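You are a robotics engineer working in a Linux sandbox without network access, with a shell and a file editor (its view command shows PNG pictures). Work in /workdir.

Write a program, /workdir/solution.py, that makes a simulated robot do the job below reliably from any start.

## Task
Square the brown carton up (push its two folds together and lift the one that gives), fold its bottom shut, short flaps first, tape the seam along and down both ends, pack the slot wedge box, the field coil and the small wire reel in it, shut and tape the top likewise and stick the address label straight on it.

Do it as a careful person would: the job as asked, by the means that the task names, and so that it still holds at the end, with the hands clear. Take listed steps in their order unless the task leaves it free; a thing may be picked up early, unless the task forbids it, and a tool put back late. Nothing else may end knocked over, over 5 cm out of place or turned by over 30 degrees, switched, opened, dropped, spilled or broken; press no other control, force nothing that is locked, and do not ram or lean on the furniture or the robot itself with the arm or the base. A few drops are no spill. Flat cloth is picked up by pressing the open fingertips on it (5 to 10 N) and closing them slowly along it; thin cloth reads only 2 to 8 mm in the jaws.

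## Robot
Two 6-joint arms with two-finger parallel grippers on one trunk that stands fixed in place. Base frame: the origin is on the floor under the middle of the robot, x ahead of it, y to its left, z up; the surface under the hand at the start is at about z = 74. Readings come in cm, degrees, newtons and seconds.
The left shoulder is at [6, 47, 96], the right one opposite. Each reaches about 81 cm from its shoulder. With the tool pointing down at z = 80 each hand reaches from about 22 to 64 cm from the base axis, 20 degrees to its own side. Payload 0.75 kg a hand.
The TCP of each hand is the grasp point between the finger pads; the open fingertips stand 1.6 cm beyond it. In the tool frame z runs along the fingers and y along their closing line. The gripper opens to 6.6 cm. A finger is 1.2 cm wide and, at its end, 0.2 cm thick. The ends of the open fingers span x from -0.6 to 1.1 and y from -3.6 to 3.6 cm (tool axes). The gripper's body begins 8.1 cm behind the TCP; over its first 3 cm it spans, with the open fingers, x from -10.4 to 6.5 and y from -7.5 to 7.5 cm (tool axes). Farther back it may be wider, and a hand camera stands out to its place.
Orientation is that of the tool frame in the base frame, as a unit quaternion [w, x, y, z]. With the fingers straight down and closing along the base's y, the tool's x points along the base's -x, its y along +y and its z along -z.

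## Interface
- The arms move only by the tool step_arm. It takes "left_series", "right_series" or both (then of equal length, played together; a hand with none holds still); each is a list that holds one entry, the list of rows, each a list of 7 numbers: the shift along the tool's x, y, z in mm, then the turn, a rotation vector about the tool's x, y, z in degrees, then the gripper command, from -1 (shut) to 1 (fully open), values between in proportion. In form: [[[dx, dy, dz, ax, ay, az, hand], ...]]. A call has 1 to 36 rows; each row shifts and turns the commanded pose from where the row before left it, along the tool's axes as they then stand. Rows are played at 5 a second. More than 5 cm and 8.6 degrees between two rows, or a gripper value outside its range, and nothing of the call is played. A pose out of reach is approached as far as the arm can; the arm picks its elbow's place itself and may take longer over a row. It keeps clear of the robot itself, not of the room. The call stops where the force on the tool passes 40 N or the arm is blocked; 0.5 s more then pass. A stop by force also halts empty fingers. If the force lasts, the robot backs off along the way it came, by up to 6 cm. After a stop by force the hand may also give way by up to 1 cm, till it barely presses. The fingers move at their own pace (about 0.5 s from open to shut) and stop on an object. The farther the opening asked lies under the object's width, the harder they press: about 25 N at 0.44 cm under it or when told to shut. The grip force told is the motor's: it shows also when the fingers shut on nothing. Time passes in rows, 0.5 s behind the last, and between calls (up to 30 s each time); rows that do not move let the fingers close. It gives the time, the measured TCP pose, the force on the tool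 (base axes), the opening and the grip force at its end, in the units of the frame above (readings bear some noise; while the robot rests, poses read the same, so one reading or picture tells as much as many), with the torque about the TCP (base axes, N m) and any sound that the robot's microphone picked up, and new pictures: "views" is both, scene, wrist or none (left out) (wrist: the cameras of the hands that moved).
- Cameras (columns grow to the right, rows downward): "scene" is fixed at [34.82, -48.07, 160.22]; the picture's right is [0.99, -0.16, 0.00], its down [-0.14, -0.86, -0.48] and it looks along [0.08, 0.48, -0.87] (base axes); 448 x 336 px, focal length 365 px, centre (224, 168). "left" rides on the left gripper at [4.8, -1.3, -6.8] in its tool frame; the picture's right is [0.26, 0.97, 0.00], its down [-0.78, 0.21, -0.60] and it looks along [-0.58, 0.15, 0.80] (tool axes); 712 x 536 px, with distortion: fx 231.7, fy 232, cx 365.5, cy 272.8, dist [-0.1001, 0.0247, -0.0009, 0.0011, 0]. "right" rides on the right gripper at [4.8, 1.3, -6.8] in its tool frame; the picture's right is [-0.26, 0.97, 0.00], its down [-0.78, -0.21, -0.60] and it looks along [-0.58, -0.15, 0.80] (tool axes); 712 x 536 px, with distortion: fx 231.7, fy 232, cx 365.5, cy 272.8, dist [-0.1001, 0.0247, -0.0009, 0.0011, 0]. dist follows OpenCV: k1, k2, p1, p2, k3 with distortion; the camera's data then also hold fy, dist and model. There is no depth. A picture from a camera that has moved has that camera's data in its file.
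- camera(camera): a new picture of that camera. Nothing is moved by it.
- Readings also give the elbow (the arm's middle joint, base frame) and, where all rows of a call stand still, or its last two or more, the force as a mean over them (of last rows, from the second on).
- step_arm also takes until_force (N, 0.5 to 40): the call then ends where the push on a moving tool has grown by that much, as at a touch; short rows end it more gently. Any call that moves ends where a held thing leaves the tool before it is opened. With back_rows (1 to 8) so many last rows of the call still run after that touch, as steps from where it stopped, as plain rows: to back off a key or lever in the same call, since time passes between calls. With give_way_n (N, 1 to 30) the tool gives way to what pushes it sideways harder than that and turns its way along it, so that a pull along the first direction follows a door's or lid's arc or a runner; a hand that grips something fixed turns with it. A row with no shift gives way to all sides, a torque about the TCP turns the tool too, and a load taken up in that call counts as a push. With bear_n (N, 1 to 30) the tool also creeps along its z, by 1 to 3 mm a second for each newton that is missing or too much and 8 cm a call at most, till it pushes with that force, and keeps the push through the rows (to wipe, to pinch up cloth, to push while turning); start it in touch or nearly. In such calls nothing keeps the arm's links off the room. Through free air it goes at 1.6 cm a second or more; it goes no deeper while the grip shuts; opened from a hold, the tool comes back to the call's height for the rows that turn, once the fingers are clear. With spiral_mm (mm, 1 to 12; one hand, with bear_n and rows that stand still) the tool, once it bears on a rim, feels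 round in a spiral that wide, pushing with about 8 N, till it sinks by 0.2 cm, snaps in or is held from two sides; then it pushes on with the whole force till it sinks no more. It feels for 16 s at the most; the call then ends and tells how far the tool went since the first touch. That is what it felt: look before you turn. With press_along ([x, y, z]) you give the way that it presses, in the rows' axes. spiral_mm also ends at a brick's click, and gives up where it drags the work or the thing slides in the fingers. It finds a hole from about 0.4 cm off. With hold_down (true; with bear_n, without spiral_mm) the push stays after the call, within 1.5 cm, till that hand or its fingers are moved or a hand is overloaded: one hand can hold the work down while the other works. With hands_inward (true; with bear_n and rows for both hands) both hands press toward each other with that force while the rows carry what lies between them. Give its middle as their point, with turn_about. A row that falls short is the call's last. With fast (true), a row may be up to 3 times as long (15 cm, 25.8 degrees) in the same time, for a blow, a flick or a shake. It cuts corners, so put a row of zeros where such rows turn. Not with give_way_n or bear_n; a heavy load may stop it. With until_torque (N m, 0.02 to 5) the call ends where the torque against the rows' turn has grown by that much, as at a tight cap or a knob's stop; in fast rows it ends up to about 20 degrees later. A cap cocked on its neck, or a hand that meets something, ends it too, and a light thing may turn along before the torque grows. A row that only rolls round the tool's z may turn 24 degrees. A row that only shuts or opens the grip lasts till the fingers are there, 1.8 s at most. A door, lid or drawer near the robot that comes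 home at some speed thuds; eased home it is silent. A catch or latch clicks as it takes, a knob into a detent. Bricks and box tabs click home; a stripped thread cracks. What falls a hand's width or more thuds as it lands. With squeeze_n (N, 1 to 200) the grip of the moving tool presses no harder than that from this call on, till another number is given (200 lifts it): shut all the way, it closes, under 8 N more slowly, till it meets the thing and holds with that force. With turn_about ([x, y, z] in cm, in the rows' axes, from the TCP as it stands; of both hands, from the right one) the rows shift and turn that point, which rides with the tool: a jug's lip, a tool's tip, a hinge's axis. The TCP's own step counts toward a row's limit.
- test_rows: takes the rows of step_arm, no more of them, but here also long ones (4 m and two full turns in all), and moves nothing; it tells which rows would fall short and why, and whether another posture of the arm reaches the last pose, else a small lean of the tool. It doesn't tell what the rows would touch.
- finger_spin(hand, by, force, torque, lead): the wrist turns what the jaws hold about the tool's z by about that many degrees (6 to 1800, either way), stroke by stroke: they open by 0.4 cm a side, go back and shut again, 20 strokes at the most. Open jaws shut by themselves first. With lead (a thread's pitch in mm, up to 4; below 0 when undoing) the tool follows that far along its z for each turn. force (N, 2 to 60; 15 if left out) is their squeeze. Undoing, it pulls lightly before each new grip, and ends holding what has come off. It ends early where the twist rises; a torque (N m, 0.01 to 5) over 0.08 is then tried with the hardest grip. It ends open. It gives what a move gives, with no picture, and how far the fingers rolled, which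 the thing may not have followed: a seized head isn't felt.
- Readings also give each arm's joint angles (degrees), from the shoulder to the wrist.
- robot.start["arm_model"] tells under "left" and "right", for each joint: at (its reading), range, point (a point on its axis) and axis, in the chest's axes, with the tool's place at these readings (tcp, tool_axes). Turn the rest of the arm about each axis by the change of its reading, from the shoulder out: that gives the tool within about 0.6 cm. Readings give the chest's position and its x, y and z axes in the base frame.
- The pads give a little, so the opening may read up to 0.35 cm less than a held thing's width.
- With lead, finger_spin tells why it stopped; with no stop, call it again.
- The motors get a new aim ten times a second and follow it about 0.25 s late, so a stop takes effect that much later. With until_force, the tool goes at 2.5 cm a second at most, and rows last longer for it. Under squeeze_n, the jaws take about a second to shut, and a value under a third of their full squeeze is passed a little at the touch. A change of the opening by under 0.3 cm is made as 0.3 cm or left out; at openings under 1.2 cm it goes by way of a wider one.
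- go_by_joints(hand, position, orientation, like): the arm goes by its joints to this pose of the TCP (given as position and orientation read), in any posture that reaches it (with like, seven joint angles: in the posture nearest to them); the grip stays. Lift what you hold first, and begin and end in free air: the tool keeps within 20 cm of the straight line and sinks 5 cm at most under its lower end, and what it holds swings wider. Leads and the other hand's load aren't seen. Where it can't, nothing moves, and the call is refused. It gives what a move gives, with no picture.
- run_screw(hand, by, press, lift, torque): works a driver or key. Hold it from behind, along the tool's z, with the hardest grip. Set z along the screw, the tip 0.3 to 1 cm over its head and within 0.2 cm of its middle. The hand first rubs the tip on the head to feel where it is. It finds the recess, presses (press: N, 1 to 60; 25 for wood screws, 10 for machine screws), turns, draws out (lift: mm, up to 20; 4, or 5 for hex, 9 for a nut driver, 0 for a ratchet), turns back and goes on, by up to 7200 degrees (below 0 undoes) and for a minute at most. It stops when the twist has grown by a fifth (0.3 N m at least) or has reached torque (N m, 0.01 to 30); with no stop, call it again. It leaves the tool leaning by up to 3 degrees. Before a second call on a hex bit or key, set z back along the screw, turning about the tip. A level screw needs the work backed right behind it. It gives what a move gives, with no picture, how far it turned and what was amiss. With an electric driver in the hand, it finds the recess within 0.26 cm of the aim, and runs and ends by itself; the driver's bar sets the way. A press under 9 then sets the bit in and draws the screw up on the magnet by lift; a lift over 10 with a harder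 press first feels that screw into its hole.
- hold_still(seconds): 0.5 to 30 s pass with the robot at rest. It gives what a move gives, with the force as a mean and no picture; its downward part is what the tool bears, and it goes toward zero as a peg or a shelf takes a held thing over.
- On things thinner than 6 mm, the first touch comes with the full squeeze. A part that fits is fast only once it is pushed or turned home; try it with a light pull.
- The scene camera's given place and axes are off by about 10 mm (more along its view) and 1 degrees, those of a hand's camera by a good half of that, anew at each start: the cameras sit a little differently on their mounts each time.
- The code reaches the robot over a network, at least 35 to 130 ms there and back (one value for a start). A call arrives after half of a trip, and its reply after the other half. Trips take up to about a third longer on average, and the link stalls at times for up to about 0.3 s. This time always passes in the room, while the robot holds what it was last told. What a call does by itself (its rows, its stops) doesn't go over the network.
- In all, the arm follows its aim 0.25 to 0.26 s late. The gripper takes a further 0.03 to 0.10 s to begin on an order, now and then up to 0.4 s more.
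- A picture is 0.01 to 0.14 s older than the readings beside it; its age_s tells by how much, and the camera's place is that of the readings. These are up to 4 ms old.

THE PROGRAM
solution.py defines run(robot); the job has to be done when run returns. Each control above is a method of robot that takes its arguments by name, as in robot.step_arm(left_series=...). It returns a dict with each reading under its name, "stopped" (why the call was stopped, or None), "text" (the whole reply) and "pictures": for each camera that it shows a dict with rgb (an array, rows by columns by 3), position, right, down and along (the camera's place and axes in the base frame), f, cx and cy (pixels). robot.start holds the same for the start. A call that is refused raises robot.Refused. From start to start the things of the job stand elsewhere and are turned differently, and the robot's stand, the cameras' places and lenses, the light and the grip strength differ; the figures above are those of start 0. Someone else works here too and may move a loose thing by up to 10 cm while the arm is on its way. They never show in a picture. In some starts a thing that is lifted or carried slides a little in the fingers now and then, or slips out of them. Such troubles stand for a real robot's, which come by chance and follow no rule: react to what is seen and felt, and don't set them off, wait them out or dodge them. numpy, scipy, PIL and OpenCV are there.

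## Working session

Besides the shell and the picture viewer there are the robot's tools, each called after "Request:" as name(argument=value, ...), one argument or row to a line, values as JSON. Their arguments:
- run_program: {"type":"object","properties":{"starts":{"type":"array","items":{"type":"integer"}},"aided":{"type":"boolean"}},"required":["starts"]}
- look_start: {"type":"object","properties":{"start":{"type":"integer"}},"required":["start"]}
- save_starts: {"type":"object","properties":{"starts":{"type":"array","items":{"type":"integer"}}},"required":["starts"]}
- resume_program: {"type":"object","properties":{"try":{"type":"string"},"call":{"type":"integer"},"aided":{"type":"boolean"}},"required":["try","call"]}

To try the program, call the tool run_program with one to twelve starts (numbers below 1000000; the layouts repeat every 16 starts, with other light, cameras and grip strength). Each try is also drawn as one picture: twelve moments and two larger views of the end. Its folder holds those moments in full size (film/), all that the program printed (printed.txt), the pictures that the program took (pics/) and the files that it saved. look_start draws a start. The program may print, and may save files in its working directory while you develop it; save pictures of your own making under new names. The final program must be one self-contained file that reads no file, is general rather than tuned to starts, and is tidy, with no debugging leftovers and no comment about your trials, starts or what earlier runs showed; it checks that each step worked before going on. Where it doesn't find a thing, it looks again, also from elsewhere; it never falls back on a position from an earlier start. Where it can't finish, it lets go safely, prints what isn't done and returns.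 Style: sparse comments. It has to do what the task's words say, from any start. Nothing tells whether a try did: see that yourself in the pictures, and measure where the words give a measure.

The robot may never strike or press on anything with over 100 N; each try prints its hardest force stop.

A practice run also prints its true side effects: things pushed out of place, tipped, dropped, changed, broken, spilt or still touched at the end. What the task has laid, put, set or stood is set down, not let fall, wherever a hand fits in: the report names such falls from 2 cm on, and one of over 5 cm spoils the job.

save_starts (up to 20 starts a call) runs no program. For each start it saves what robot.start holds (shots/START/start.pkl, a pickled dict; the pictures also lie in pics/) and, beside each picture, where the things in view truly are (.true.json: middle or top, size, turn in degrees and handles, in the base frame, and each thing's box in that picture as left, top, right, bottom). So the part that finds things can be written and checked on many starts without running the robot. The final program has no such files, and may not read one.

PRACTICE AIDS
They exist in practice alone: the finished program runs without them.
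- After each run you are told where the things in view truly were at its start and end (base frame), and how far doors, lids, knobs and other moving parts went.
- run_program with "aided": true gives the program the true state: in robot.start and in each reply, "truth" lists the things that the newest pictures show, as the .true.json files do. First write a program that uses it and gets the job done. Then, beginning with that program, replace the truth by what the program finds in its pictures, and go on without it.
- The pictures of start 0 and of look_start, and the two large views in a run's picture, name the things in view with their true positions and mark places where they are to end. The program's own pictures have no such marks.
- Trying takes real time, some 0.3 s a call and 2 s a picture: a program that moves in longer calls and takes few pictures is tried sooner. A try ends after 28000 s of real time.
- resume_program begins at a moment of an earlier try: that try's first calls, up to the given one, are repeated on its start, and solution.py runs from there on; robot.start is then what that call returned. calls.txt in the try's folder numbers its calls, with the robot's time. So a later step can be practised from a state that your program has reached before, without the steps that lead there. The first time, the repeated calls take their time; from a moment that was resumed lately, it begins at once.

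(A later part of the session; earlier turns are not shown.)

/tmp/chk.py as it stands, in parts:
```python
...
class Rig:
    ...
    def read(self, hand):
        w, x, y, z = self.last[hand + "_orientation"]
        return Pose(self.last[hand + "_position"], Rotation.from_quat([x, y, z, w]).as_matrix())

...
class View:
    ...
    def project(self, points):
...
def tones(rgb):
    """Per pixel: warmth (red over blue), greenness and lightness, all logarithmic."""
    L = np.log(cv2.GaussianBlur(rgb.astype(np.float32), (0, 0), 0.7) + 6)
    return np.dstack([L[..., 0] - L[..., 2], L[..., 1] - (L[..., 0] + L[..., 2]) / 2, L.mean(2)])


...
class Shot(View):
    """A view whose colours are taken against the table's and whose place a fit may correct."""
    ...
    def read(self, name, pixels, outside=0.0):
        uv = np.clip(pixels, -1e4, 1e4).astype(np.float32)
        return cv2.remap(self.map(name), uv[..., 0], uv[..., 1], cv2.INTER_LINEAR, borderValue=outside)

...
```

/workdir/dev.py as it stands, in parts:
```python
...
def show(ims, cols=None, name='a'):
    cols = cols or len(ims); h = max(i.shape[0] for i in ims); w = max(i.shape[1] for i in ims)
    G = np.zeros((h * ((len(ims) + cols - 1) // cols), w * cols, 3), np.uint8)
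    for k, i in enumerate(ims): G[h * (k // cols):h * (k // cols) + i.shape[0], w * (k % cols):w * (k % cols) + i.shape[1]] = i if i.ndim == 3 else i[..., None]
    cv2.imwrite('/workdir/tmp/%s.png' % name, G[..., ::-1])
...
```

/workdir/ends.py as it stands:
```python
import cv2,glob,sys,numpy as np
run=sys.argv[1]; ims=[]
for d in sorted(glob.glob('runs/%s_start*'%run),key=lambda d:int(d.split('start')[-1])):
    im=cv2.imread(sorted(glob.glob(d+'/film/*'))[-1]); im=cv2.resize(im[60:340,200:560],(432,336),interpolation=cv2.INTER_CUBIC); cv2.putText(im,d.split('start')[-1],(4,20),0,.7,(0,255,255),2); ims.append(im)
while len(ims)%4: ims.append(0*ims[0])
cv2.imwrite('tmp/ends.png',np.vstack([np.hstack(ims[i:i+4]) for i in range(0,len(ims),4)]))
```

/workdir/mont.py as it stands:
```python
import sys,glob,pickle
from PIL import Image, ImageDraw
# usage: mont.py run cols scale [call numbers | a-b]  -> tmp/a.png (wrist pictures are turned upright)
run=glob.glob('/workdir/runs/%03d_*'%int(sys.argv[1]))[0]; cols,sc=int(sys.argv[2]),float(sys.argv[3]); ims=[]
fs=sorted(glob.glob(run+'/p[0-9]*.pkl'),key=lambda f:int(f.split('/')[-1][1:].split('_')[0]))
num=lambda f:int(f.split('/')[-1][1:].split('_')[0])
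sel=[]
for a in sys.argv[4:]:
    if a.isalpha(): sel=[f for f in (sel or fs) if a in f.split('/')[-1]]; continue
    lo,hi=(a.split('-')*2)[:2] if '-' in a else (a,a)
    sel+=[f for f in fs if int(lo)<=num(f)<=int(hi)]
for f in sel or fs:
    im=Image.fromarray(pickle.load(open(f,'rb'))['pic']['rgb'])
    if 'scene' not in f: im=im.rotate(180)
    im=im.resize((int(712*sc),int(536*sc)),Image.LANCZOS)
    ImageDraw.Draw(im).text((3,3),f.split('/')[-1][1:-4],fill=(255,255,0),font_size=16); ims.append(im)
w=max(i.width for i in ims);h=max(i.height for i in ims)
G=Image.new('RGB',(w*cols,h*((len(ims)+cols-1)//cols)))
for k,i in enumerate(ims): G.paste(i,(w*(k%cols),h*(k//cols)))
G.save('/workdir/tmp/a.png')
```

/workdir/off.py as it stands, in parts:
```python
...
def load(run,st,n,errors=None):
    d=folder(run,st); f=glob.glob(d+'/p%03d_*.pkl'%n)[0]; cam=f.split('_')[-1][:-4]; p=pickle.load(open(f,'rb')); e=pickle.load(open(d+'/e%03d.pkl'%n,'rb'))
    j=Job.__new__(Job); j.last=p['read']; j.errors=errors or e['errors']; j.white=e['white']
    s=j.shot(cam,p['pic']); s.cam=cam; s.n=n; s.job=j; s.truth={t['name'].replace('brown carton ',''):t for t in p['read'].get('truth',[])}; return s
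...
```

```bash
cd /workdir; python3 ends.py 096; ls runs | awk -F_ '{print $1}' | uniq -c | tail -25 | tr '\n' ' '; echo; ls runs/096_start92; head -5 runs/096_start92/calls.txt; cat harness.py; cat e097.py
```

```text
      4 070       3 071       2 072       3 073       1 074       1 075       3 076       4 077       5 078      12 079       1 080      12 081      12 082       9 086      12 087      12 088       1 089       1 090      12 091       1 092       1 093      12 094       2 095      12 096       5 097 
calls.txt
film
film.png
pics
printed.txt
solution.py
1 3.1 s step_arm
2 3.2 s camera
3 3.2 s camera
4 3.3 s camera
5 6.5 s step_arm
"""Runs job steps with logging and checkpoints."""
from dev import *
from job import *
import traceback
DRY='dry' in sys.argv[0]
def overlay(s,model,v):
    im=np.ascontiguousarray(s.rgb.copy())
    for faces,col,hid in model(v):
        L=Outline(s,faces,.6)
        if not len(L.t): continue
        sh,f,seen=L.match(s,col,.45,hid)
        for u,a,b in zip(L.uv,f,seen): cv2.circle(im,(int(round(u[0])),int(round(u[1]))),1,(0,255,0) if a else (255,0,0) if b else (0,128,255),-1)
    return im if im.shape[1]<700 else im[::-1,::-1]
class Dev(Job):
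    def note(s,text,*cams):
        for c in cams or ('scene',): s.shot(c)
        T=s.robot.fresh; c=T.get('brown carton') or {}
        print('   ~',text,'#%d'%s.robot.n,s.robot.angles(),'lag',*[f1(s.aim(h).p-s.at(h).p) for h in HANDS],s.extra(text),flush=True)
    def extra(s,text):
        T=s.robot.fresh
        if s.load['right'] is not None and 'blue tape gun' in T:
            t=T['blue tape gun']; G=s.at('right')@s.held.inv(); c=vec(*t['centre']); a=G.R@vec(-9.4,-1.67,0); b=vec(*t['handles'][0])-c
            R=from_rotvec(np.degrees(np.cross(unit(a),unit(b))))@G.R; B=s.true_top()
            return 'ROLLER read %s true %s tq %.1f'%(f1(s.top.inv()@(G@ROLLER)),f1(B.inv()@(c+R@ROLLER)),np.dot(s.last['right_wrist_torque'],B.R[:,1]))
        if text in('release','packed'): return 'GOODS '+' '.join('%s %s/%.0f'%(k[:5],f1(s.true_top().inv()@vec(*t['centre'])+10.3*Z),t['tilt']) for k,t in T.items() if k[:2] in('sl','fi','sm'))
        if 'address label' in T and text in('peeled','aligned','pressed','reared','done'):
            t=T['address label']; B=s.true_top(); return 'LABEL %s yaw %.0f tilt %.0f z %s'%(f1(B.inv()@vec(*t['centre'])),wrap(t['yaw']+90-heading(B.R[:,0]),180),t['tilt'],t.get('foot_top_z'))
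        return ''
    def true_top(s):
        T=s.robot.truth
        if 'left wall' not in T or 'right wall' not in T: return s.top
        l,r=vec(*T['left wall']['centre']),vec(*T['right wall']['centre']); c=(l+r)/2; a=s.box[2]+wrap(heading(l-r)-s.box[2],180)
        return Pose((c[0],c[1],s.top.p[2]),rot(Z,a))
    def shot(s,camera,pic=None):
        sh=super().shot(camera,pic); sh.n=s.robot.n; sh.cam=camera
        if pic is None: pickle.dump(dict(errors=s.errors,white=s.white),open('e%03d.pkl'%sh.n,'wb'))
        return sh
    def true_of(s,fit):
        T=s.robot.truth; v=fit.values
        if len(v)==8 and 'left wall' in T: B=s.true_top(); return 'TRUE %s %s'%(f1([*B.p[:2],heading(B.R[:,0])%360]),s.robot.angles().split('|')[0])
        if len(v)==3 or (len(v)==4 and v[3] in (0,1)):
            k=min(T,key=lambda k: np.hypot(*(vec(*T[k]['centre'][:2])-v[:2])) if 'centre' in T[k] and 'yaw' in T[k] else 99,default=None)
            if k: return 'TRUE %s %s %.0f'%(k[:9],f1(T[k]['centre'][:2]),T[k]['yaw'])
        if len(v)==4 and 'left wall' in T and 'right wall' in T:
            l,r=vec(*T['left wall']['centre']),vec(*T['right wall']['centre']); return 'TRUE mid %s %.0f %s'%(f1((l+r)/2),90+wrap(heading(l-r)-90,180),s.robot.angles().split('|')[0])
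        return ''
    def report(s,fit,model):
        name=getattr(model,'__name__','?').replace('<lambda>','box')
        print('   FIT',name,[x.n for x in fit.shots],f1(fit.values),'grade %.2f'%fit.grade,fit.grades.tolist(),'surprise %.0f'%fit.surprise,s.true_of(fit),flush=True)
        if not DRY:
            ims=[cv2.resize(np.ascontiguousarray(overlay(x,model,fit.values)),(534,402),interpolation=cv2.INTER_AREA) for x in fit.shots]
            cv2.imwrite('fit%03d_%s.jpg'%(s.robot.n,name),np.hstack(ims)[...,::-1])
class Dry(Dev):
    def survey(s):
        Dev.survey(s); import json; T={}
        for d in glob.glob('/workdir/shots/*'):
            if int(d.split('/')[-1])%16==int(sys.argv[1])%16: T.update({t['name']:t for c in ('scene','left','right') for t in json.load(open(d+f'/pics/000_{c}.true.json'))['things']})
        at=lambda k,a=0: vec(*T[k]['centre'][:2],T[k]['yaw']+a)
        s.feeder=at('address label',90); s.board=at('packing board',90)
        if 'blue tape gun' in T: s.gun=s.gun_home=at('blue tape gun')
        s.goods={k:np.r_[at(k[4:]),0] for k in s.goods}
    def see_gun_in_hand(s): s.hold_gun((offset(vec(0,0,0,0,float(os.environ.get('PIV',0)),0))@GRIP.inv()).inv())
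    def best_fit(s,*a): return type('F',(),dict(grade=1,values=np.zeros(6)))
    def see_box(s,*f,**k): pass
    def moved(s,*a): return False
    def pinched(s): return True
    def taped(s): Dev.taped(s); return True
    def in_carton(s,name,model):
        s.__dict__.setdefault('did',[]).append(name)
        return vec(*(placed(s.box)@vec(*{wedge_box:(4.3,2.4),coil:(-4,3.8),reel:(-3,-3.3)}[model],0))[:2],s.box[2]+90,0) if s.did.count(name)==1 else None
    def width(s,h): return {'take_gun':2.2,'gun_lost':2.2,'release':3,'take':4.5,'fold_short_flaps':1,'pack_one':4,'holding':4,'carry':4}.get(sys._getframe(1).f_code.co_name,Dev.width(s,h))
    def call(s,name,**kw): r=Dev.call(s,name,**kw); s.heard+=['rip']; return r
    def note(s,*a): pass
    def learn_mount(s,*a): pass
    def report(s,*a): pass
    def find(s,shots,model,guess,*a,**k): g=np.atleast_2d(np.array(guess,float)); return g[len(g)*3//4].copy()
def drive(robot,steps,resume=None,cls=None):
    cls=cls or Dev
    if not DRY: sys.stdout=open('log.txt','w')
    if DRY: cls=type('D',(Dry,cls),{}) if cls is not Dev else Dry
    if resume is None: spy=Spy(robot); job=cls(spy)
    else:
        d=pickle.load(open(glob.glob('/workdir/runs/%s*/ck_%s.pkl'%resume)[0],'rb'))
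        spy=Spy(robot,d['n']); job=cls.__new__(cls); job.__dict__.update(d['rig']); job.robot=spy; job.heard=[]; spy.truth={**d['truth'],**spy.truth}
        if DRY: robot.load(job.last); robot.n=spy.n; robot.P=dict(job.wanted); job.asked=dict(job.wanted); print('resume at call',spy.n,file=sys.stderr)
    for name in steps:
        tag=name+('2' if job.lower and name!='turn_over' else '')
        print('>>',tag,flush=True); t=time.process_time()
        try: getattr(job,name)()
        except (Failed,robot.Refused) as e:
            print('FAILED',name,e,traceback.format_exc().split('\n')[-7:-1] if DRY else '',file=sys.stderr if DRY else sys.stdout); break
        print('   cpu %.1f'%(time.process_time()-t),end=' '); ck(job,tag)
    sys.stdout.flush(); return job
from harness import *
class E(Dev):
    def truth_of(s,name,hand):
        s.shots('scene',hand); t=s.robot.truth[name]; print('   LANDED',name,'#%d'%s.robot.n,f1(t['centre']),'yaw %.0f tilt %.0f'%(t['yaw'],t['tilt']),t.get('handles'),flush=True); return t
    def views(s,name,hand):
        t=s.truth_of(name,hand); c=vec(*t['centre'])
        if c[2]<70: return t
        try:
            s.overlook(vec(*c[:2],TABLE+3),[hand]); t=s.truth_of(name,hand)
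            way=unit((shoulder(hand)-c)*(1,1,0)); s.travel(**{hand:seeing(hand,c+3*way+(20 if hand=='left' else 26)*Z,c,-way if hand=='right' else way)}); s.truth_of(name,hand)
        except Failed as e: print('   no view',e)
        return t
    def drops(s):
        k=int(abs(s.robot.start['left_position'][0]*100+s.robot.start['right_position'][1]*100)); rng=np.random.default_rng(k)
        for name,model,height,width,along,place in GOODS:
            def grip():
                v=s.goods[name]; way=Y if model is reel else rot(Z,90+wrap(v[2]-90,180))[:,0]
                return tip_at(vec(v[0],v[1],TABLE+0.6+height-1.8)+along*way,leaning(pointing(-Z,way),way,25))
            def see(): s.goods[name]=s.look(name,['left'],TABLE+3,lambda v: model(v,TABLE+.6),s.goods[name],(3,3,10,0),11,cell=.5)
            try:
                s.rise(TABLE+18,'left'); s.approach(lambda: dict(left=grip()+10*Z),see,1); s.go(left=grip()+4*Z,tol=.3); s.go(left=grip(),speed=6); s.move(left=-1,rest=3)
            except Failed as e: print('   skip',e); continue
            h=rng.uniform(6,17); s.move(left=[grip()+h*Z,(grip()+20*Z,grip_for(width+.6))]); print('   drop from %.0f'%h); s.move(left=1,rest=4); s.views(name[4:],'left')
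        s.park('left')
        for n in range(3):
            s.approach(lambda: dict(right=s.gun_grip(s.gun)+11*Z),s.see_gun,0.5); g=s.gun_grip(s.gun); s.go(right=g+4*Z,tol=.3); s.go(right=g,speed=6,tol=.3); s.move(right=-1,rest=3,squeeze_n=200)
            h=rng.uniform(8,18); s.move(right=g+h*Z,speed=8); print('   gun drop from %.0f'%h)
            s.move(right=g+20*Z,squeeze_n=float(rng.uniform(1.5,5)),rest=4); print('   width',s.width('right')); s.move(right=.5,rest=4,squeeze_n=200); s.rise(104,'right')
            t=s.views('blue tape gun','right')
            if t['tilt']>10: break
            s.gun=vec(*t['centre'][:2],t['yaw'])
def run(robot): drive(robot,['survey','drops'],cls=E)
```

View /workdir/tmp/ends.png

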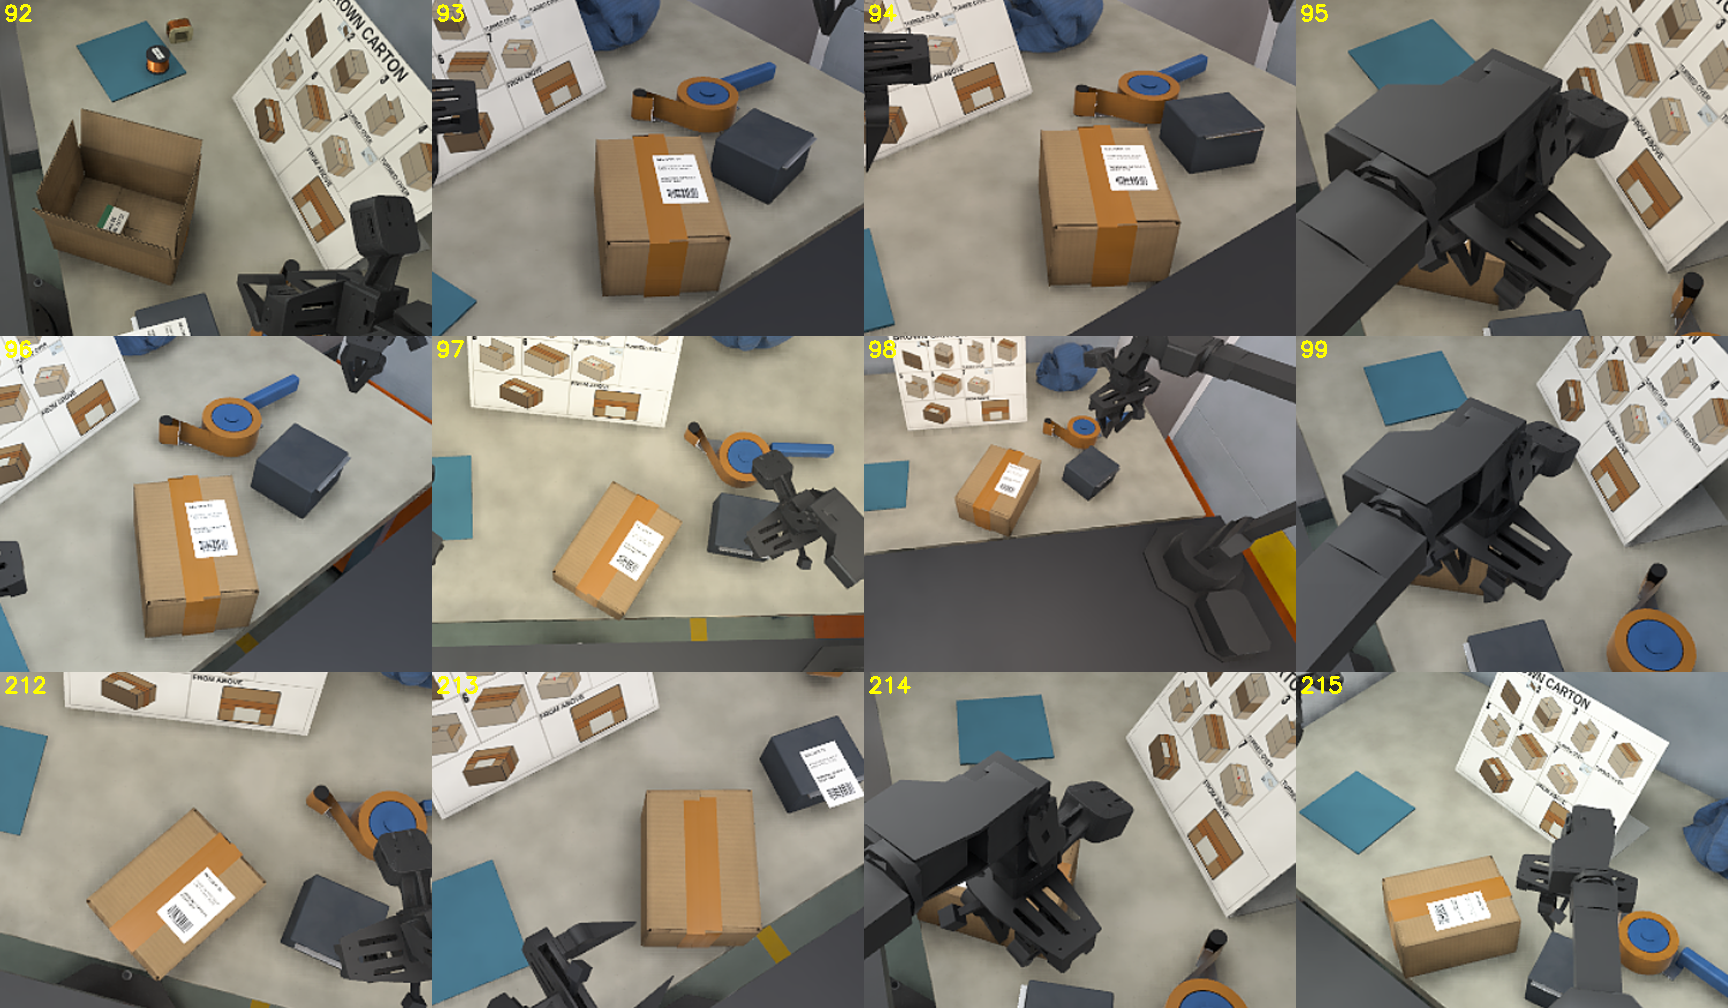

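```bash
cd /workdir; cat off.py | head -60; ls runs/096_start92/pics | tail -24 | tr '\n' ' '; echo; ls runs/096_start213/pics | tail -24 | tr '\n' ' '; echo; tail -32 runs/096_start92/calls.txt | tr '\n' ';'; echo; tail -28 runs/096_start213/calls.txt | tr '\n' ';'; ls runs/096_start92/film; python3 - <<'EOF'
import glob,cv2,numpy as np
ims=[]
for st in (95,99,214):
    f=sorted(glob.glob(f'/workdir/runs/096_start{st}/pics/*left*.png')+glob.glob(f'/workdir/runs/096_start{st}/pics/*left*.jpg'))[-1]; im=cv2.imread(f)[::-1,::-1]; ims.append(cv2.resize(im,(534,402)))
cv2.imwrite('/workdir/tmp/a.png',np.hstack(ims))
EOF
```

```text
"""offline access to a run's shots"""
from harness import *
def folder(run,st=None): return glob.glob('/workdir/runs/%03d_start%s'%(run,'*' if st is None else st))[0]
def load(run,st,n,errors=None):
    d=folder(run,st); f=glob.glob(d+'/p%03d_*.pkl'%n)[0]; cam=f.split('_')[-1][:-4]; p=pickle.load(open(f,'rb')); e=pickle.load(open(d+'/e%03d.pkl'%n,'rb'))
    j=Job.__new__(Job); j.last=p['read']; j.errors=errors or e['errors']; j.white=e['white']
    s=j.shot(cam,p['pic']); s.cam=cam; s.n=n; s.job=j; s.truth={t['name'].replace('brown carton ',''):t for t in p['read'].get('truth',[])}; return s
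def state(run,st,name):
    d=pickle.load(open(folder(run,st)+'/ck_%s.pkl'%name,'rb')); j=Job.__new__(Job); j.__dict__.update(d['rig']); j.truth=d['truth']; return j
def over(S,model,v,cols=3,sc=.75): show([cv2.resize(np.ascontiguousarray(overlay(s,model,v)),(int(712*sc),int(536*sc)),interpolation=cv2.INTER_AREA) for s in S],cols)
def film(run,st,ns,cols=4,w=400):
    ims=[]
    for n in ns:
        f=glob.glob(folder(run,st)+'/p%03d_*.pkl'%n)[0]; im=pickle.load(open(f,'rb'))['pic']['rgb']; im=im if im.shape[1]<700 else im[::-1,::-1]
        im=cv2.resize(np.ascontiguousarray(im),(w,w*3//4),interpolation=cv2.INTER_AREA); cv2.putText(im,str(n),(4,16),0,.55,(255,255,0),2); ims.append(im)
    show(ims,cols)
def pics(run,st,lo,hi,cams='scene left right',cols=5,w=400):
    ims=[]
    for f in sorted(glob.glob(folder(run,st)+'/pics/*.png')):
        n,c=os.path.basename(f)[:-4].split('_')
        if lo<=int(n)<=hi and c in cams:
            im=cv2.imread(f)[...,::-1]; im=im if im.shape[1]<700 else im[::-1,::-1]
            im=cv2.resize(np.ascontiguousarray(im),(w,w*3//4),interpolation=cv2.INTER_AREA); cv2.putText(im,n+c[0],(4,16),0,.55,(255,255,0),2); ims.append(im)
    show(ims,cols)
235_left.json 235_left.png 237_scene.json 237_scene.png 238_left.json 238_left.png 244_scene.json 244_scene.png 245_left.json 245_left.png 246_right.json 246_right.png 249_scene.json 249_scene.png 250_left.json 250_left.png 253_scene.json 253_scene.png 254_left.json 254_left.png 256_scene.json 256_scene.png 257_left.json 257_left.png 
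366_left.json 366_left.png 367_right.json 367_right.png 370_scene.json 370_scene.png 371_right.json 371_right.png 373_scene.json 373_scene.png 374_right.json 374_right.png 381_scene.json 381_scene.png 382_right.json 382_right.png 385_scene.json 385_scene.png 386_right.json 386_right.png 388_scene.json 388_scene.png 389_right.json 389_right.png 
202 315.4 s step_arm;203 318.1 s step_arm;204 320.3 s step_arm;205 322.3 s step_arm;206 327.7 s step_arm;207 330.6 s step_arm;208 330.7 s camera;209 330.8 s camera;210 332.1 s step_arm;211 332.1 s camera;212 332.2 s camera;213 333.7 s step_arm;214 335.0 s step_arm;215 338.1 s step_arm;216 339.5 s step_arm;217 342.6 s step_arm;218 342.7 s camera;219 342.7 s camera;220 342.8 s camera;221 346.0 s step_arm;222 349.0 s step_arm;223 349.1 s camera;224 349.2 s camera;225 350.4 s step_arm;226 353.4 s step_arm;227 353.5 s camera;228 353.6 s camera;229 356.9 s step_arm;230 356.9 s camera;231 357.0 s camera;232 358.5 s step_arm;233 359.8 s step_arm;
336 516.6 s step_arm;337 516.7 s camera;338 516.7 s camera;339 516.8 s camera;340 518.6 s step_arm;341 521.6 s step_arm;342 521.6 s camera;343 521.7 s camera;344 523.4 s step_arm;345 523.4 s camera;346 523.4 s camera;347 525.2 s step_arm;348 526.8 s step_arm;349 528.8 s step_arm;350 530.9 s step_arm;351 532.8 s step_arm;352 535.8 s step_arm;353 535.8 s camera;354 535.9 s camera;355 537.3 s step_arm;356 542.7 s step_arm;357 542.7 s camera;358 542.8 s camera;359 546.8 s step_arm;360 546.9 s camera;361 546.9 s camera;362 550.1 s step_arm;363 551.4 s step_arm;00_0s.png
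01_22s.png
02_56s.png
03_88s.png
04_112s.png
05_143s.png
06_211s.png
07_267s.png
08_303s.png
09_331s.png
10_349s.png
11_360s.png
```

View /workdir/tmp/a.png

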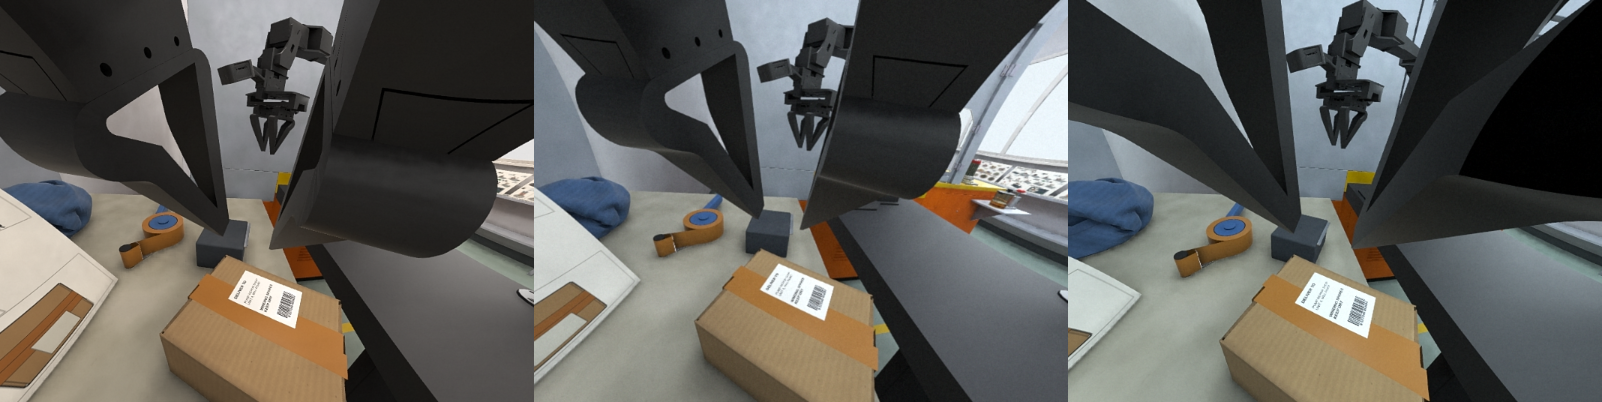

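```bash
cd /workdir; python3 - <<'EOF'
import glob,cv2,numpy as np
def L(st,n):
    f=glob.glob(f'/workdir/runs/096_start{st}/pics/{n}_*.png')[0]; im=cv2.imread(f); im=im if im.shape[1]<700 else im[::-1,::-1]; return cv2.resize(np.ascontiguousarray(im),(640,480))
cv2.imwrite('/workdir/tmp/a.png',np.vstack([np.hstack([L(92,235),L(92,250),L(92,254)]),np.hstack([L(213,381),L(213,382),L(213,386)])]))
EOF
grep -l "left the tool" runs/0{79,81,82,86,87,88}*/log.txt 2>/dev/null | wc -l; cat lg.sh; cat dev.py | head -70
```

```text
45
#!/bin/bash
# lg.sh RUN [pattern] [width]
for d in /workdir/runs/$1_start*; do echo "=== $(basename $d)"; grep -E "${2:-~|FIT|FAILED|stopped|Error}" $d/log.txt | cut -c1-${3:-170}; done
"""Development harness: logging, checkpoints."""
import sys, os, pickle, time, glob
sys.path.insert(0, '/workdir')
import numpy as np
from core import *
np.set_printoptions(precision=1, suppress=True, linewidth=200)
STD = ('stops so far','clock','left_','right_','chest','right joints','left joints')
def f1(v): return '[' + ' '.join('%.1f' % x for x in v) + ']'

class Spy:
    def __init__(s, robot, n0=0):
        s._r = robot; s.n = n0; s.start = robot.start; s.Refused = robot.Refused; s.rig = None; s.truth = {}
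        s.quiet = False; s.npic = 0; s.log = []
        s._truth(robot.start)
    def _truth(s, r):
        s.fresh = {t['name'].replace('brown carton ', ''): t for t in r.get('truth', [])}
        s.truth.update(s.fresh)
    def __getattr__(s, name):
        fn = getattr(s._r, name)
        def w(**kw):
            r = fn(**kw); s.n += 1
            s.reads = {**s.__dict__.get('reads', {}), **{k: v for k, v in r.items() if k not in ('pictures', 'text')}}
            if r.get('pictures'):
                s._truth(r)
                for c, p in r['pictures'].items():
                    pickle.dump(dict(pic=p, read=s.reads), open('p%03d_%s.pkl' % (s.n, c), 'wb'))
            hs = [h for h in HANDS if h + '_series' in kw or kw.get('hand') == h]
            extra = [l for l in r['text'].split('\n') if not l.startswith(STD)]
            out = '#%d %s t=%s' % (s.n, name.replace('step_arm', 'mv'), r.get('clock'))
            if name == 'camera': out += ' ' + kw['camera']; extra = []
            for h in hs:
                out += ' | %s%s F[%.0f %.0f %.0f] w%.1f' % (h[0].upper(), f1(r[h + '_position']), *r[h + '_wrist_force'], r[h + '_gripper_width'])
            extra = [e[:150] for e in extra if not e.startswith('pictures')]
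            if (not s.quiet and name != 'camera') or extra: print(out, *extra, flush=True)
            return r
        return w
    def angles(s):
        return ' '.join('%s=%.4g' % (''.join(w[0] if i else w[:2] for i, w in enumerate(k.split())), t['now']) for k, t in sorted(s.fresh.items()) if 'now' in t and abs(t['now']) > 2.5 and (abs(t['now'] - 90) > 2.7 or 'top' in k)) + ' | ' + ' '.join('%s %s yaw %.0f tilt %.0f' % (k[-6:], f1(t['centre']), t['yaw'], t['tilt']) for k, t in s.fresh.items() if k in ('brown carton', 'blue tape gun'))

def begin(robot, resume=None):
    """resume=(run folder prefix, checkpoint name)"""
    if resume is None:
        spy = Spy(robot); rig = Rig(spy); rig.mem = {}
    else:
        d = pickle.load(open(glob.glob('/workdir/runs/%s*/ck_%s.pkl' % resume)[0], 'rb'))
        spy = Spy(robot, d['n']); rig = Rig.__new__(Rig); rig.__dict__.update(d['rig']); rig.robot = spy
        rig.__dict__.setdefault('load',{h:None for h in HANDS})
        spy.truth = {**d['truth'], **spy.truth}
    return rig, spy

def ck(rig, name):
    d = {k: v for k, v in rig.__dict__.items() if k != 'robot'}
    d['last'] = {k: v for k, v in d['last'].items() if k != 'pictures'}
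    pickle.dump(dict(n=rig.robot.n, rig=d, truth=rig.robot.truth), open('ck_%s.pkl' % name, 'wb'))
    print('== checkpoint', name, 'call', rig.robot.n, flush=True)

def err(rig, h):
    a, m = rig.aim[h], rig.at(h)
    return '%s err %s %s q %s' % (h, f1(m.p - a.p), f1(rotvec(m.R @ a.R.T)), np.round(rig.joints(h)))

def look(rig, *cams):
    for c in cams or ('scene',): rig.picture(c)
    print('   #%d' % rig.robot.n, rig.robot.angles(), flush=True)

def loadpic(run, n):
    f = glob.glob('/workdir/runs/%03d_*/p%03d_*.pkl' % (run, n))[0]
    d = pickle.load(open(f, 'rb')); return View(d['pic']), d['read']
def readpose(r, h):
    w, x, y, z = r[h + '_orientation']; return Pose(r[h + '_position'], Rotation.from_quat([x, y, z, w]).as_matrix())
def plane(view, o, a, b, ra, rb, sc, gamma=1, step=2):
```

View /workdir/tmp/a.png

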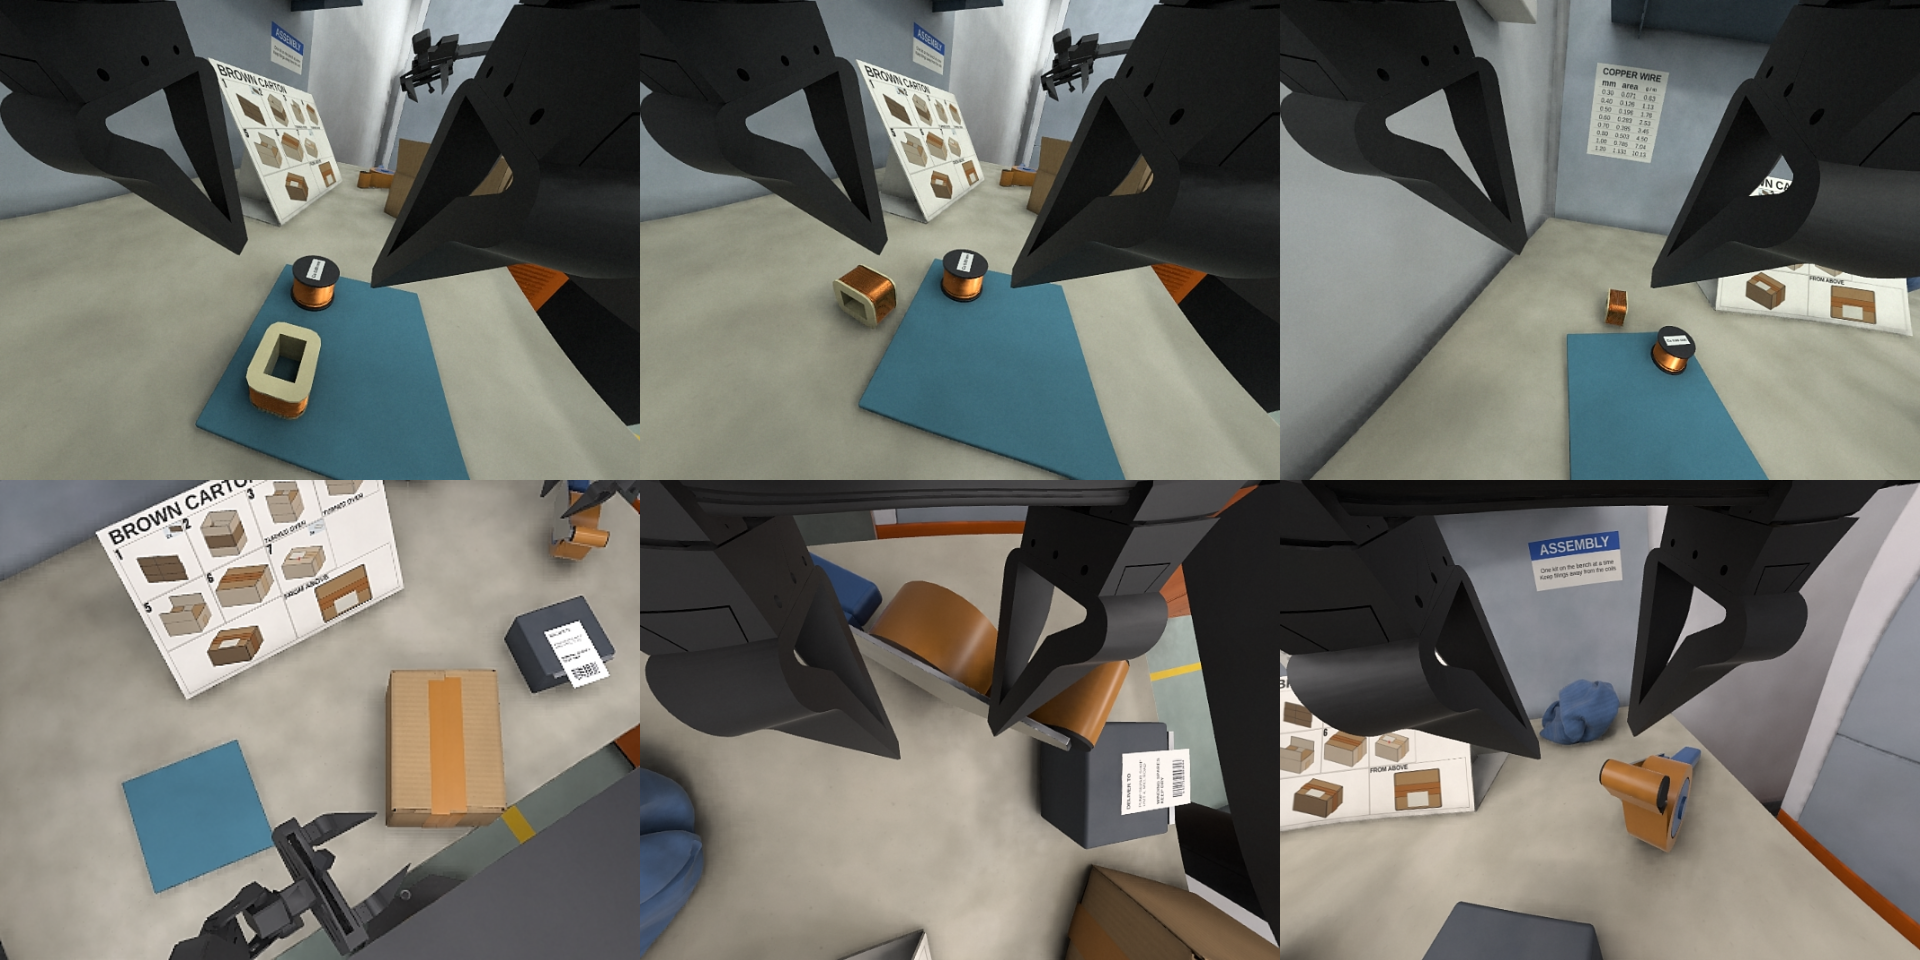

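```bash
cd /workdir; python3 - <<'EOF'
import glob,re
n=0
for f in sorted(glob.glob('/workdir/runs/0[6-9]*/log.txt')):
    stage=''; full=False; L=open(f).read().split('\n')
    for i,l in enumerate(L):
        if l.startswith('>>'): stage=l[3:]
        if stage=='pack': full=True
        if 'left the tool' in l and not stage.startswith('fold') and stage!='drops': print(f.split('/')[-2],stage,l[:210])
    n+=full
print(n)
EOF
grep -h -i "slid\|slip" runs/0[6-9]*/log.txt | cut -c1-200 | head -5; grep -h "LANDED blue" runs/097*/log.txt | cut -c1-150; cat runs/096_start213/printed.txt | tail -5
```

```text
079_start21 stand_up2 #185 mv t=258.9 | L[23.1 12.5 84.3] F[1 1 1] w0.0 | R[23.9 -9.6 84.6] F[-0 -1 0] w0.0 stopped in row 3 (right hand): the held thing left the tool; the commanded pose is now the measured one
081_start30 tape2 #408 mv t=607.7 | R[59.7 -43.4 85.1] F[-4 0 1] w0.0 stopped in row 7 (right hand): the held thing left the tool; the commanded pose is now the measured one
081_start37 tape2 #330 mv t=486.5 | R[60.0 -44.6 82.2] F[10 -3 -2] w0.0 stopped in row 5 (right hand): the held thing left the tool; the commanded pose is now the measured one
087_start65 tape2 #294 mv t=415.9 | R[58.5 -43.7 84.2] F[0 0 1] w0.0 stopped in row 6 (right hand): the held thing left the tool; the commanded pose is now the measured one
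0
LAG slide 2.93 w 1.20
LAG slide 3.15 w 0.97
LAG slide -0.22 w 1.40
LAG slide 3.18 w 1.13
LAG slide -0.02 w 1.43
   LANDED blue tape gun #71 [60.8 -44.4 76.9] yaw 87 tilt 0 [[62.0, -53.9, 76.9]]
   LANDED blue tape gun #74 [60.8 -44.4 76.9] yaw 87 tilt 0 [[62.0, -53.9, 76.9]]
   LANDED blue tape gun #86 [63.2 -52.8 76.9] yaw 100 tilt 0 [[66.6, -61.7, 76.9]]
   LANDED blue tape gun #89 [63.2 -52.8 76.9] yaw 100 tilt 0 [[66.6, -61.7, 76.9]]
   LANDED blue tape gun #104 [64.5 -52.5 76.9] yaw 104 tilt 0 [[68.4, -61.2, 76.9]]
   LANDED blue tape gun #107 [64.5 -52.5 76.9] yaw 104 tilt 0 [[68.4, -61.2, 76.9]]
   LANDED blue tape gun #72 [59.5 -47.6 76.9] yaw 84 tilt 0 [[60.3, -57.1, 76.9]]
   LANDED blue tape gun #75 [59.5 -47.6 76.9] yaw 84 tilt 0 [[60.3, -57.1, 76.9]]
   LANDED blue tape gun #87 [67.9 -56.3 76.9] yaw 91 tilt 0 [[69.9, -65.6, 76.9]]
   LANDED blue tape gun #90 [67.9 -56.3 76.9] yaw 91 tilt 0 [[69.9, -65.6, 76.9]]
   LANDED blue tape gun #105 [69.7 -55.5 76.9] yaw 95 tilt 0 [[72.2, -64.7, 76.9]]
   LANDED blue tape gun #108 [69.7 -55.5 76.9] yaw 95 tilt 0 [[72.2, -64.7, 76.9]]
   LANDED blue tape gun #75 [57.2 -51.9 76.9] yaw 79 tilt 0 [[57.0, -61.4, 76.9]]
   LANDED blue tape gun #78 [57.2 -51.9 76.9] yaw 79 tilt 0 [[57.0, -61.4, 76.9]]
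   LANDED blue tape gun #93 [58.2 -51.7 76.9] yaw 81 tilt 0 [[58.5, -61.2, 76.9]]
   LANDED blue tape gun #96 [58.2 -51.7 76.9] yaw 81 tilt 0 [[58.5, -61.2, 76.9]]
   LANDED blue tape gun #111 [58.8 -51.2 76.9] yaw 82 tilt 0 [[59.1, -60.7, 76.9]]
   LANDED blue tape gun #114 [58.8 -51.2 76.9] yaw 82 tilt 0 [[59.1, -60.7, 76.9]]
   LANDED blue tape gun #71 [61.5 -47.8 76.9] yaw 98 tilt 0 [[64.6, -56.8, 76.9]]
   LANDED blue tape gun #74 [61.5 -47.8 76.9] yaw 98 tilt 0 [[64.6, -56.8, 76.9]]
   LANDED blue tape gun #86 [52.4 -66.1 76.4] yaw 172 tilt 164 [[61.3, -69.1, 74.8]]
   LANDED blue tape gun #89 [52.4 -66.1 76.4] yaw 172 tilt 164 [[61.3, -69.1, 74.8]]
   LANDED blue tape gun #71 [57.9 -44.3 76.9] yaw 84 tilt 0 [[58.6, -53.8, 76.9]]
   LANDED blue tape gun #74 [57.9 -44.3 76.9] yaw 84 tilt 0 [[58.6, -53.8, 76.9]]
   LANDED blue tape gun #86 [59.2 -50.1 76.9] yaw 71 tilt 0 [[57.8, -59.5, 76.9]]
   LANDED blue tape gun #89 [59.2 -50.1 76.9] yaw 71 tilt 0 [[57.8, -59.5, 76.9]]
   LANDED blue tape gun #107 [57.9 -52.7 76.9] yaw 93 tilt 0 [[60.1, -62.0, 76.9]]
   LANDED blue tape gun #110 [57.9 -52.7 76.9] yaw 93 tilt 0 [[60.1, -62.0, 76.9]]
Done: tape the bottom
Done: turn the carton over
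Done: pack the goods
Done: fold the top shut
Stopped because the tape gun was not found. Not done: tape the top, stick the label on.
```

```bash
cd /workdir; python3 - <<'EOF'
import glob,json,numpy as np
rows=[]
for st in range(100,116):
    T={}
    for c in ('scene','left','right'):
        for t in json.load(open(f'/workdir/shots/{st}/pics/000_{c}.true.json'))['things']: T[t['name']]=t
    if st==100:
        for k,t in T.items():
            if 'carton' not in k: print(k,{a:b for a,b in t.items() if a not in('name','box')})
    g=lambda k: '%s %.0f %.0f y%.0f'%(k[:4],*T[k]['centre'][:2],T[k]['yaw']) if k in T else '-'
    print(st,*[g(k) for k in T if 'carton' not in k and 'centre' in T[k] and 'yaw' in T[k]],sep=' | ')
EOF
```

```text
slot wedge box {'centre': [43.0, 30.0, 76.1], 'size': [8.5, 4.2, 3.0], 'yaw': -88.0, 'tilt': 0, 'foot_top_z': [74.6, 77.6]}
field coil {'centre': [51.9, 35.1, 76.2], 'size': [5.2, 4.2, 3.2], 'yaw': -88.0, 'tilt': 0, 'foot_top_z': [74.6, 77.8]}
small wire reel {'centre': [52.1, 25.3, 76.5], 'size': [5.2, 5.2, 3.8], 'yaw': -88.0, 'tilt': 0, 'foot_top_z': [74.6, 78.4]}
address label {'centre': [33.4, -30.9, 81.5], 'size': [6.0, 10.0, 0.0], 'yaw': -100.0, 'tilt': 0, 'foot_top_z': [81.4, 81.6]}
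packing board {'centre': [47.8, 30.2, 74.3], 'size': [19.0, 18.0, 0.6], 'yaw': -88.0, 'tilt': 0, 'foot_top_z': [74.0, 74.6]}
label feeder {'centre': [36.6, -31.5, 77.7], 'size': [12.0, 11.8, 7.5], 'yaw': -100.0, 'tilt': 0, 'foot_top_z': [74.0, 81.5]}
100 | slot 43 30 y-88 | fiel 52 35 y-88 | smal 52 25 y-88 | addr 33 -31 y-100 | pack 48 30 y-88 | labe 37 -32 y-100
101 | slot 42 31 y-99 | fiel 52 34 y-99 | smal 50 24 y-99 | addr 36 -32 y-102 | pack 47 30 y-99 | labe 40 -32 y-102
102 | slot 42 33 y-100 | fiel 52 37 y-100 | smal 50 27 y-100 | addr 35 -30 y-114 | pack 47 32 y-100 | labe 38 -31 y-114
103 | slot 41 31 y-90 | fiel 50 36 y-90 | smal 50 26 y-90 | addr 36 -30 y-77 | pack 46 31 y-90 | labe 40 -30 y-77
104 | slot 43 32 y-86 | fiel 51 38 y-86 | smal 52 28 y-86 | addr 35 -33 y-82 | pack 48 33 y-86 | labe 39 -33 y-82
105 | slot 42 34 y-99 | fiel 51 37 y-99 | smal 50 28 y-99 | addr 35 -31 y-56 | pack 46 33 y-99 | labe 38 -29 y-56
106 | slot 41 31 y-87 | fiel 50 36 y-87 | smal 50 26 y-87 | addr 36 -32 y-89 | pack 46 31 y-87 | labe 39 -32 y-89
107 | slot 42 34 y-100 | fiel 52 37 y-100 | smal 50 28 y-100 | addr 37 -32 y-101 | pack 46 33 y-100 | labe 40 -33 y-101
108 | slot 42 33 y-77 | fiel 49 40 y-77 | smal 52 30 y-77 | addr 35 -29 y-90 | pack 46 34 y-77 | labe 38 -29 y-90
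109 | slot 41 31 y-72 | fiel 48 38 y-72 | smal 51 29 y-72 | addr 34 -30 y-77 | pack 46 33 y-72 | labe 37 -30 y-77
110 | slot 43 34 y-106 | fiel 53 37 y-106 | smal 50 27 y-106 | addr 37 -32 y-109 | pack 48 33 y-106 | labe 40 -33 y-109
111 | slot 41 30 y-78 | fiel 49 36 y-78 | smal 51 26 y-78 | addr 37 -29 y-102 | pack 46 30 y-78 | labe 40 -30 y-102
112 | slot 42 32 y-101 | fiel 52 35 y-101 | smal 50 25 y-101 | addr 34 -33 y-80 | pack 47 31 y-101 | labe 37 -33 y-80
113 | slot 44 32 y-88 | fiel 52 38 y-88 | smal 53 28 y-88 | addr 37 -31 y-101 | pack 48 33 y-88 | labe 40 -32 y-101
114 | slot 40 31 y-91 | fiel 50 36 y-91 | smal 49 26 y-91 | addr 36 -36 y-56 | pack 45 31 y-91 | labe 39 -34 y-56
115 | slot 44 32 y-95 | fiel 53 36 y-95 | smal 52 27 y-95 | addr 34 -32 y-100 | pack 48 32 y-95 | labe 37 -33 y-100
```

```bash
cd /workdir; cat runs/096_start92/pics/250_left.json | head -c 600; echo; python3 - <<'EOF'
from off import *
import json
def tl(st,n,run=96):
    f=glob.glob(f'/workdir/runs/{run:03d}_start{st}/pics/{n}_*.png')[0]; d=json.load(open(f[:-3]+'json')); d=d.get('camera',d) if isinstance(d.get('camera'),dict) else d
    return f,d
rows=[]
for run,st,n,box in ((97,69,None,None),):
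    pass
import json
ims=[]
for n in (250,254,249):
    f,d=tl(92,n); rgb=cv2.imread(f)[...,::-1]; t=tones(rgb); 
    pic=dict(d,rgb=rgb)
    try: s=Shot(pic,None,None,None)
    except Exception as e: print(n,e,list(d)); continue
    uv=s.project(vec(58.9,38.5,76)); u,v=np.int32(uv); r=70 if n!=249 else 35
    cr=lambda a: cv2.resize(np.ascontiguousarray(a[max(v-r,0):v+r,u-r:u+r]),(320,320),interpolation=cv2.INTER_NEAREST)
    g3=lambda a: np.uint8(np.dstack([np.clip(a,0,1)]*3)*255)
    w,g,l=np.moveaxis(s.tone,2,0)
    ims+=[cr(rgb),cr(g3(w/1.5)),cr(g3(g*2+.5)),cr(g3(s.map('orange'))),cr(g3(s.map('cream')))]
    m=np.zeros(w.shape,bool); m[max(v-r,0):v+r,u-r:u+r]=1; m&=w>.5
    print(n,np.percentile(w[m],[10,50,90]).round(2).tolist(),np.percentile(g[m],[10,50,90]).round(2).tolist(),np.percentile(l[m],[10,50,90]).round(2).tolist())
    m=w>.3; print('  all',np.percentile(w[m],[10,50,90]).round(2).tolist(),np.percentile(g[m],[10,50,90]).round(2).tolist())
show(ims,5)
EOF
```

```text
{"position": [46.53, 48.46, 91.97], "right": [0.8939, 0.4366, -0.1011], "down": [0.2904, -0.3924, 0.8727], "along": [0.3413, -0.8096, -0.4776], "f": 231.7, "cx": 365.5, "cy": 272.8, "fy": 232.0, "dist": [-0.1001, 0.0247, -0.0009, 0.0011, 0], "model": "radial", "age_s": 0.077}
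250 [0.82, 1.07, 1.18] [0.04, 0.07, 0.12] [-1.28, -1.07, -0.4]
  all [0.36, 0.82, 1.81] [0.01, 0.04, 0.19]
254 [0.66, 0.97, 1.18] [-0.03, 0.04, 0.1] [-1.24, -0.9, -0.23]
  all [0.33, 0.61, 1.09] [-0.01, 0.02, 0.07]
249 [0.58, 0.85, 1.18] [-0.03, 0.02, 0.05] [-1.13, -0.75, -0.14]
  all [0.32, 0.39, 0.58] [0.0, 0.01, 0.03]
```

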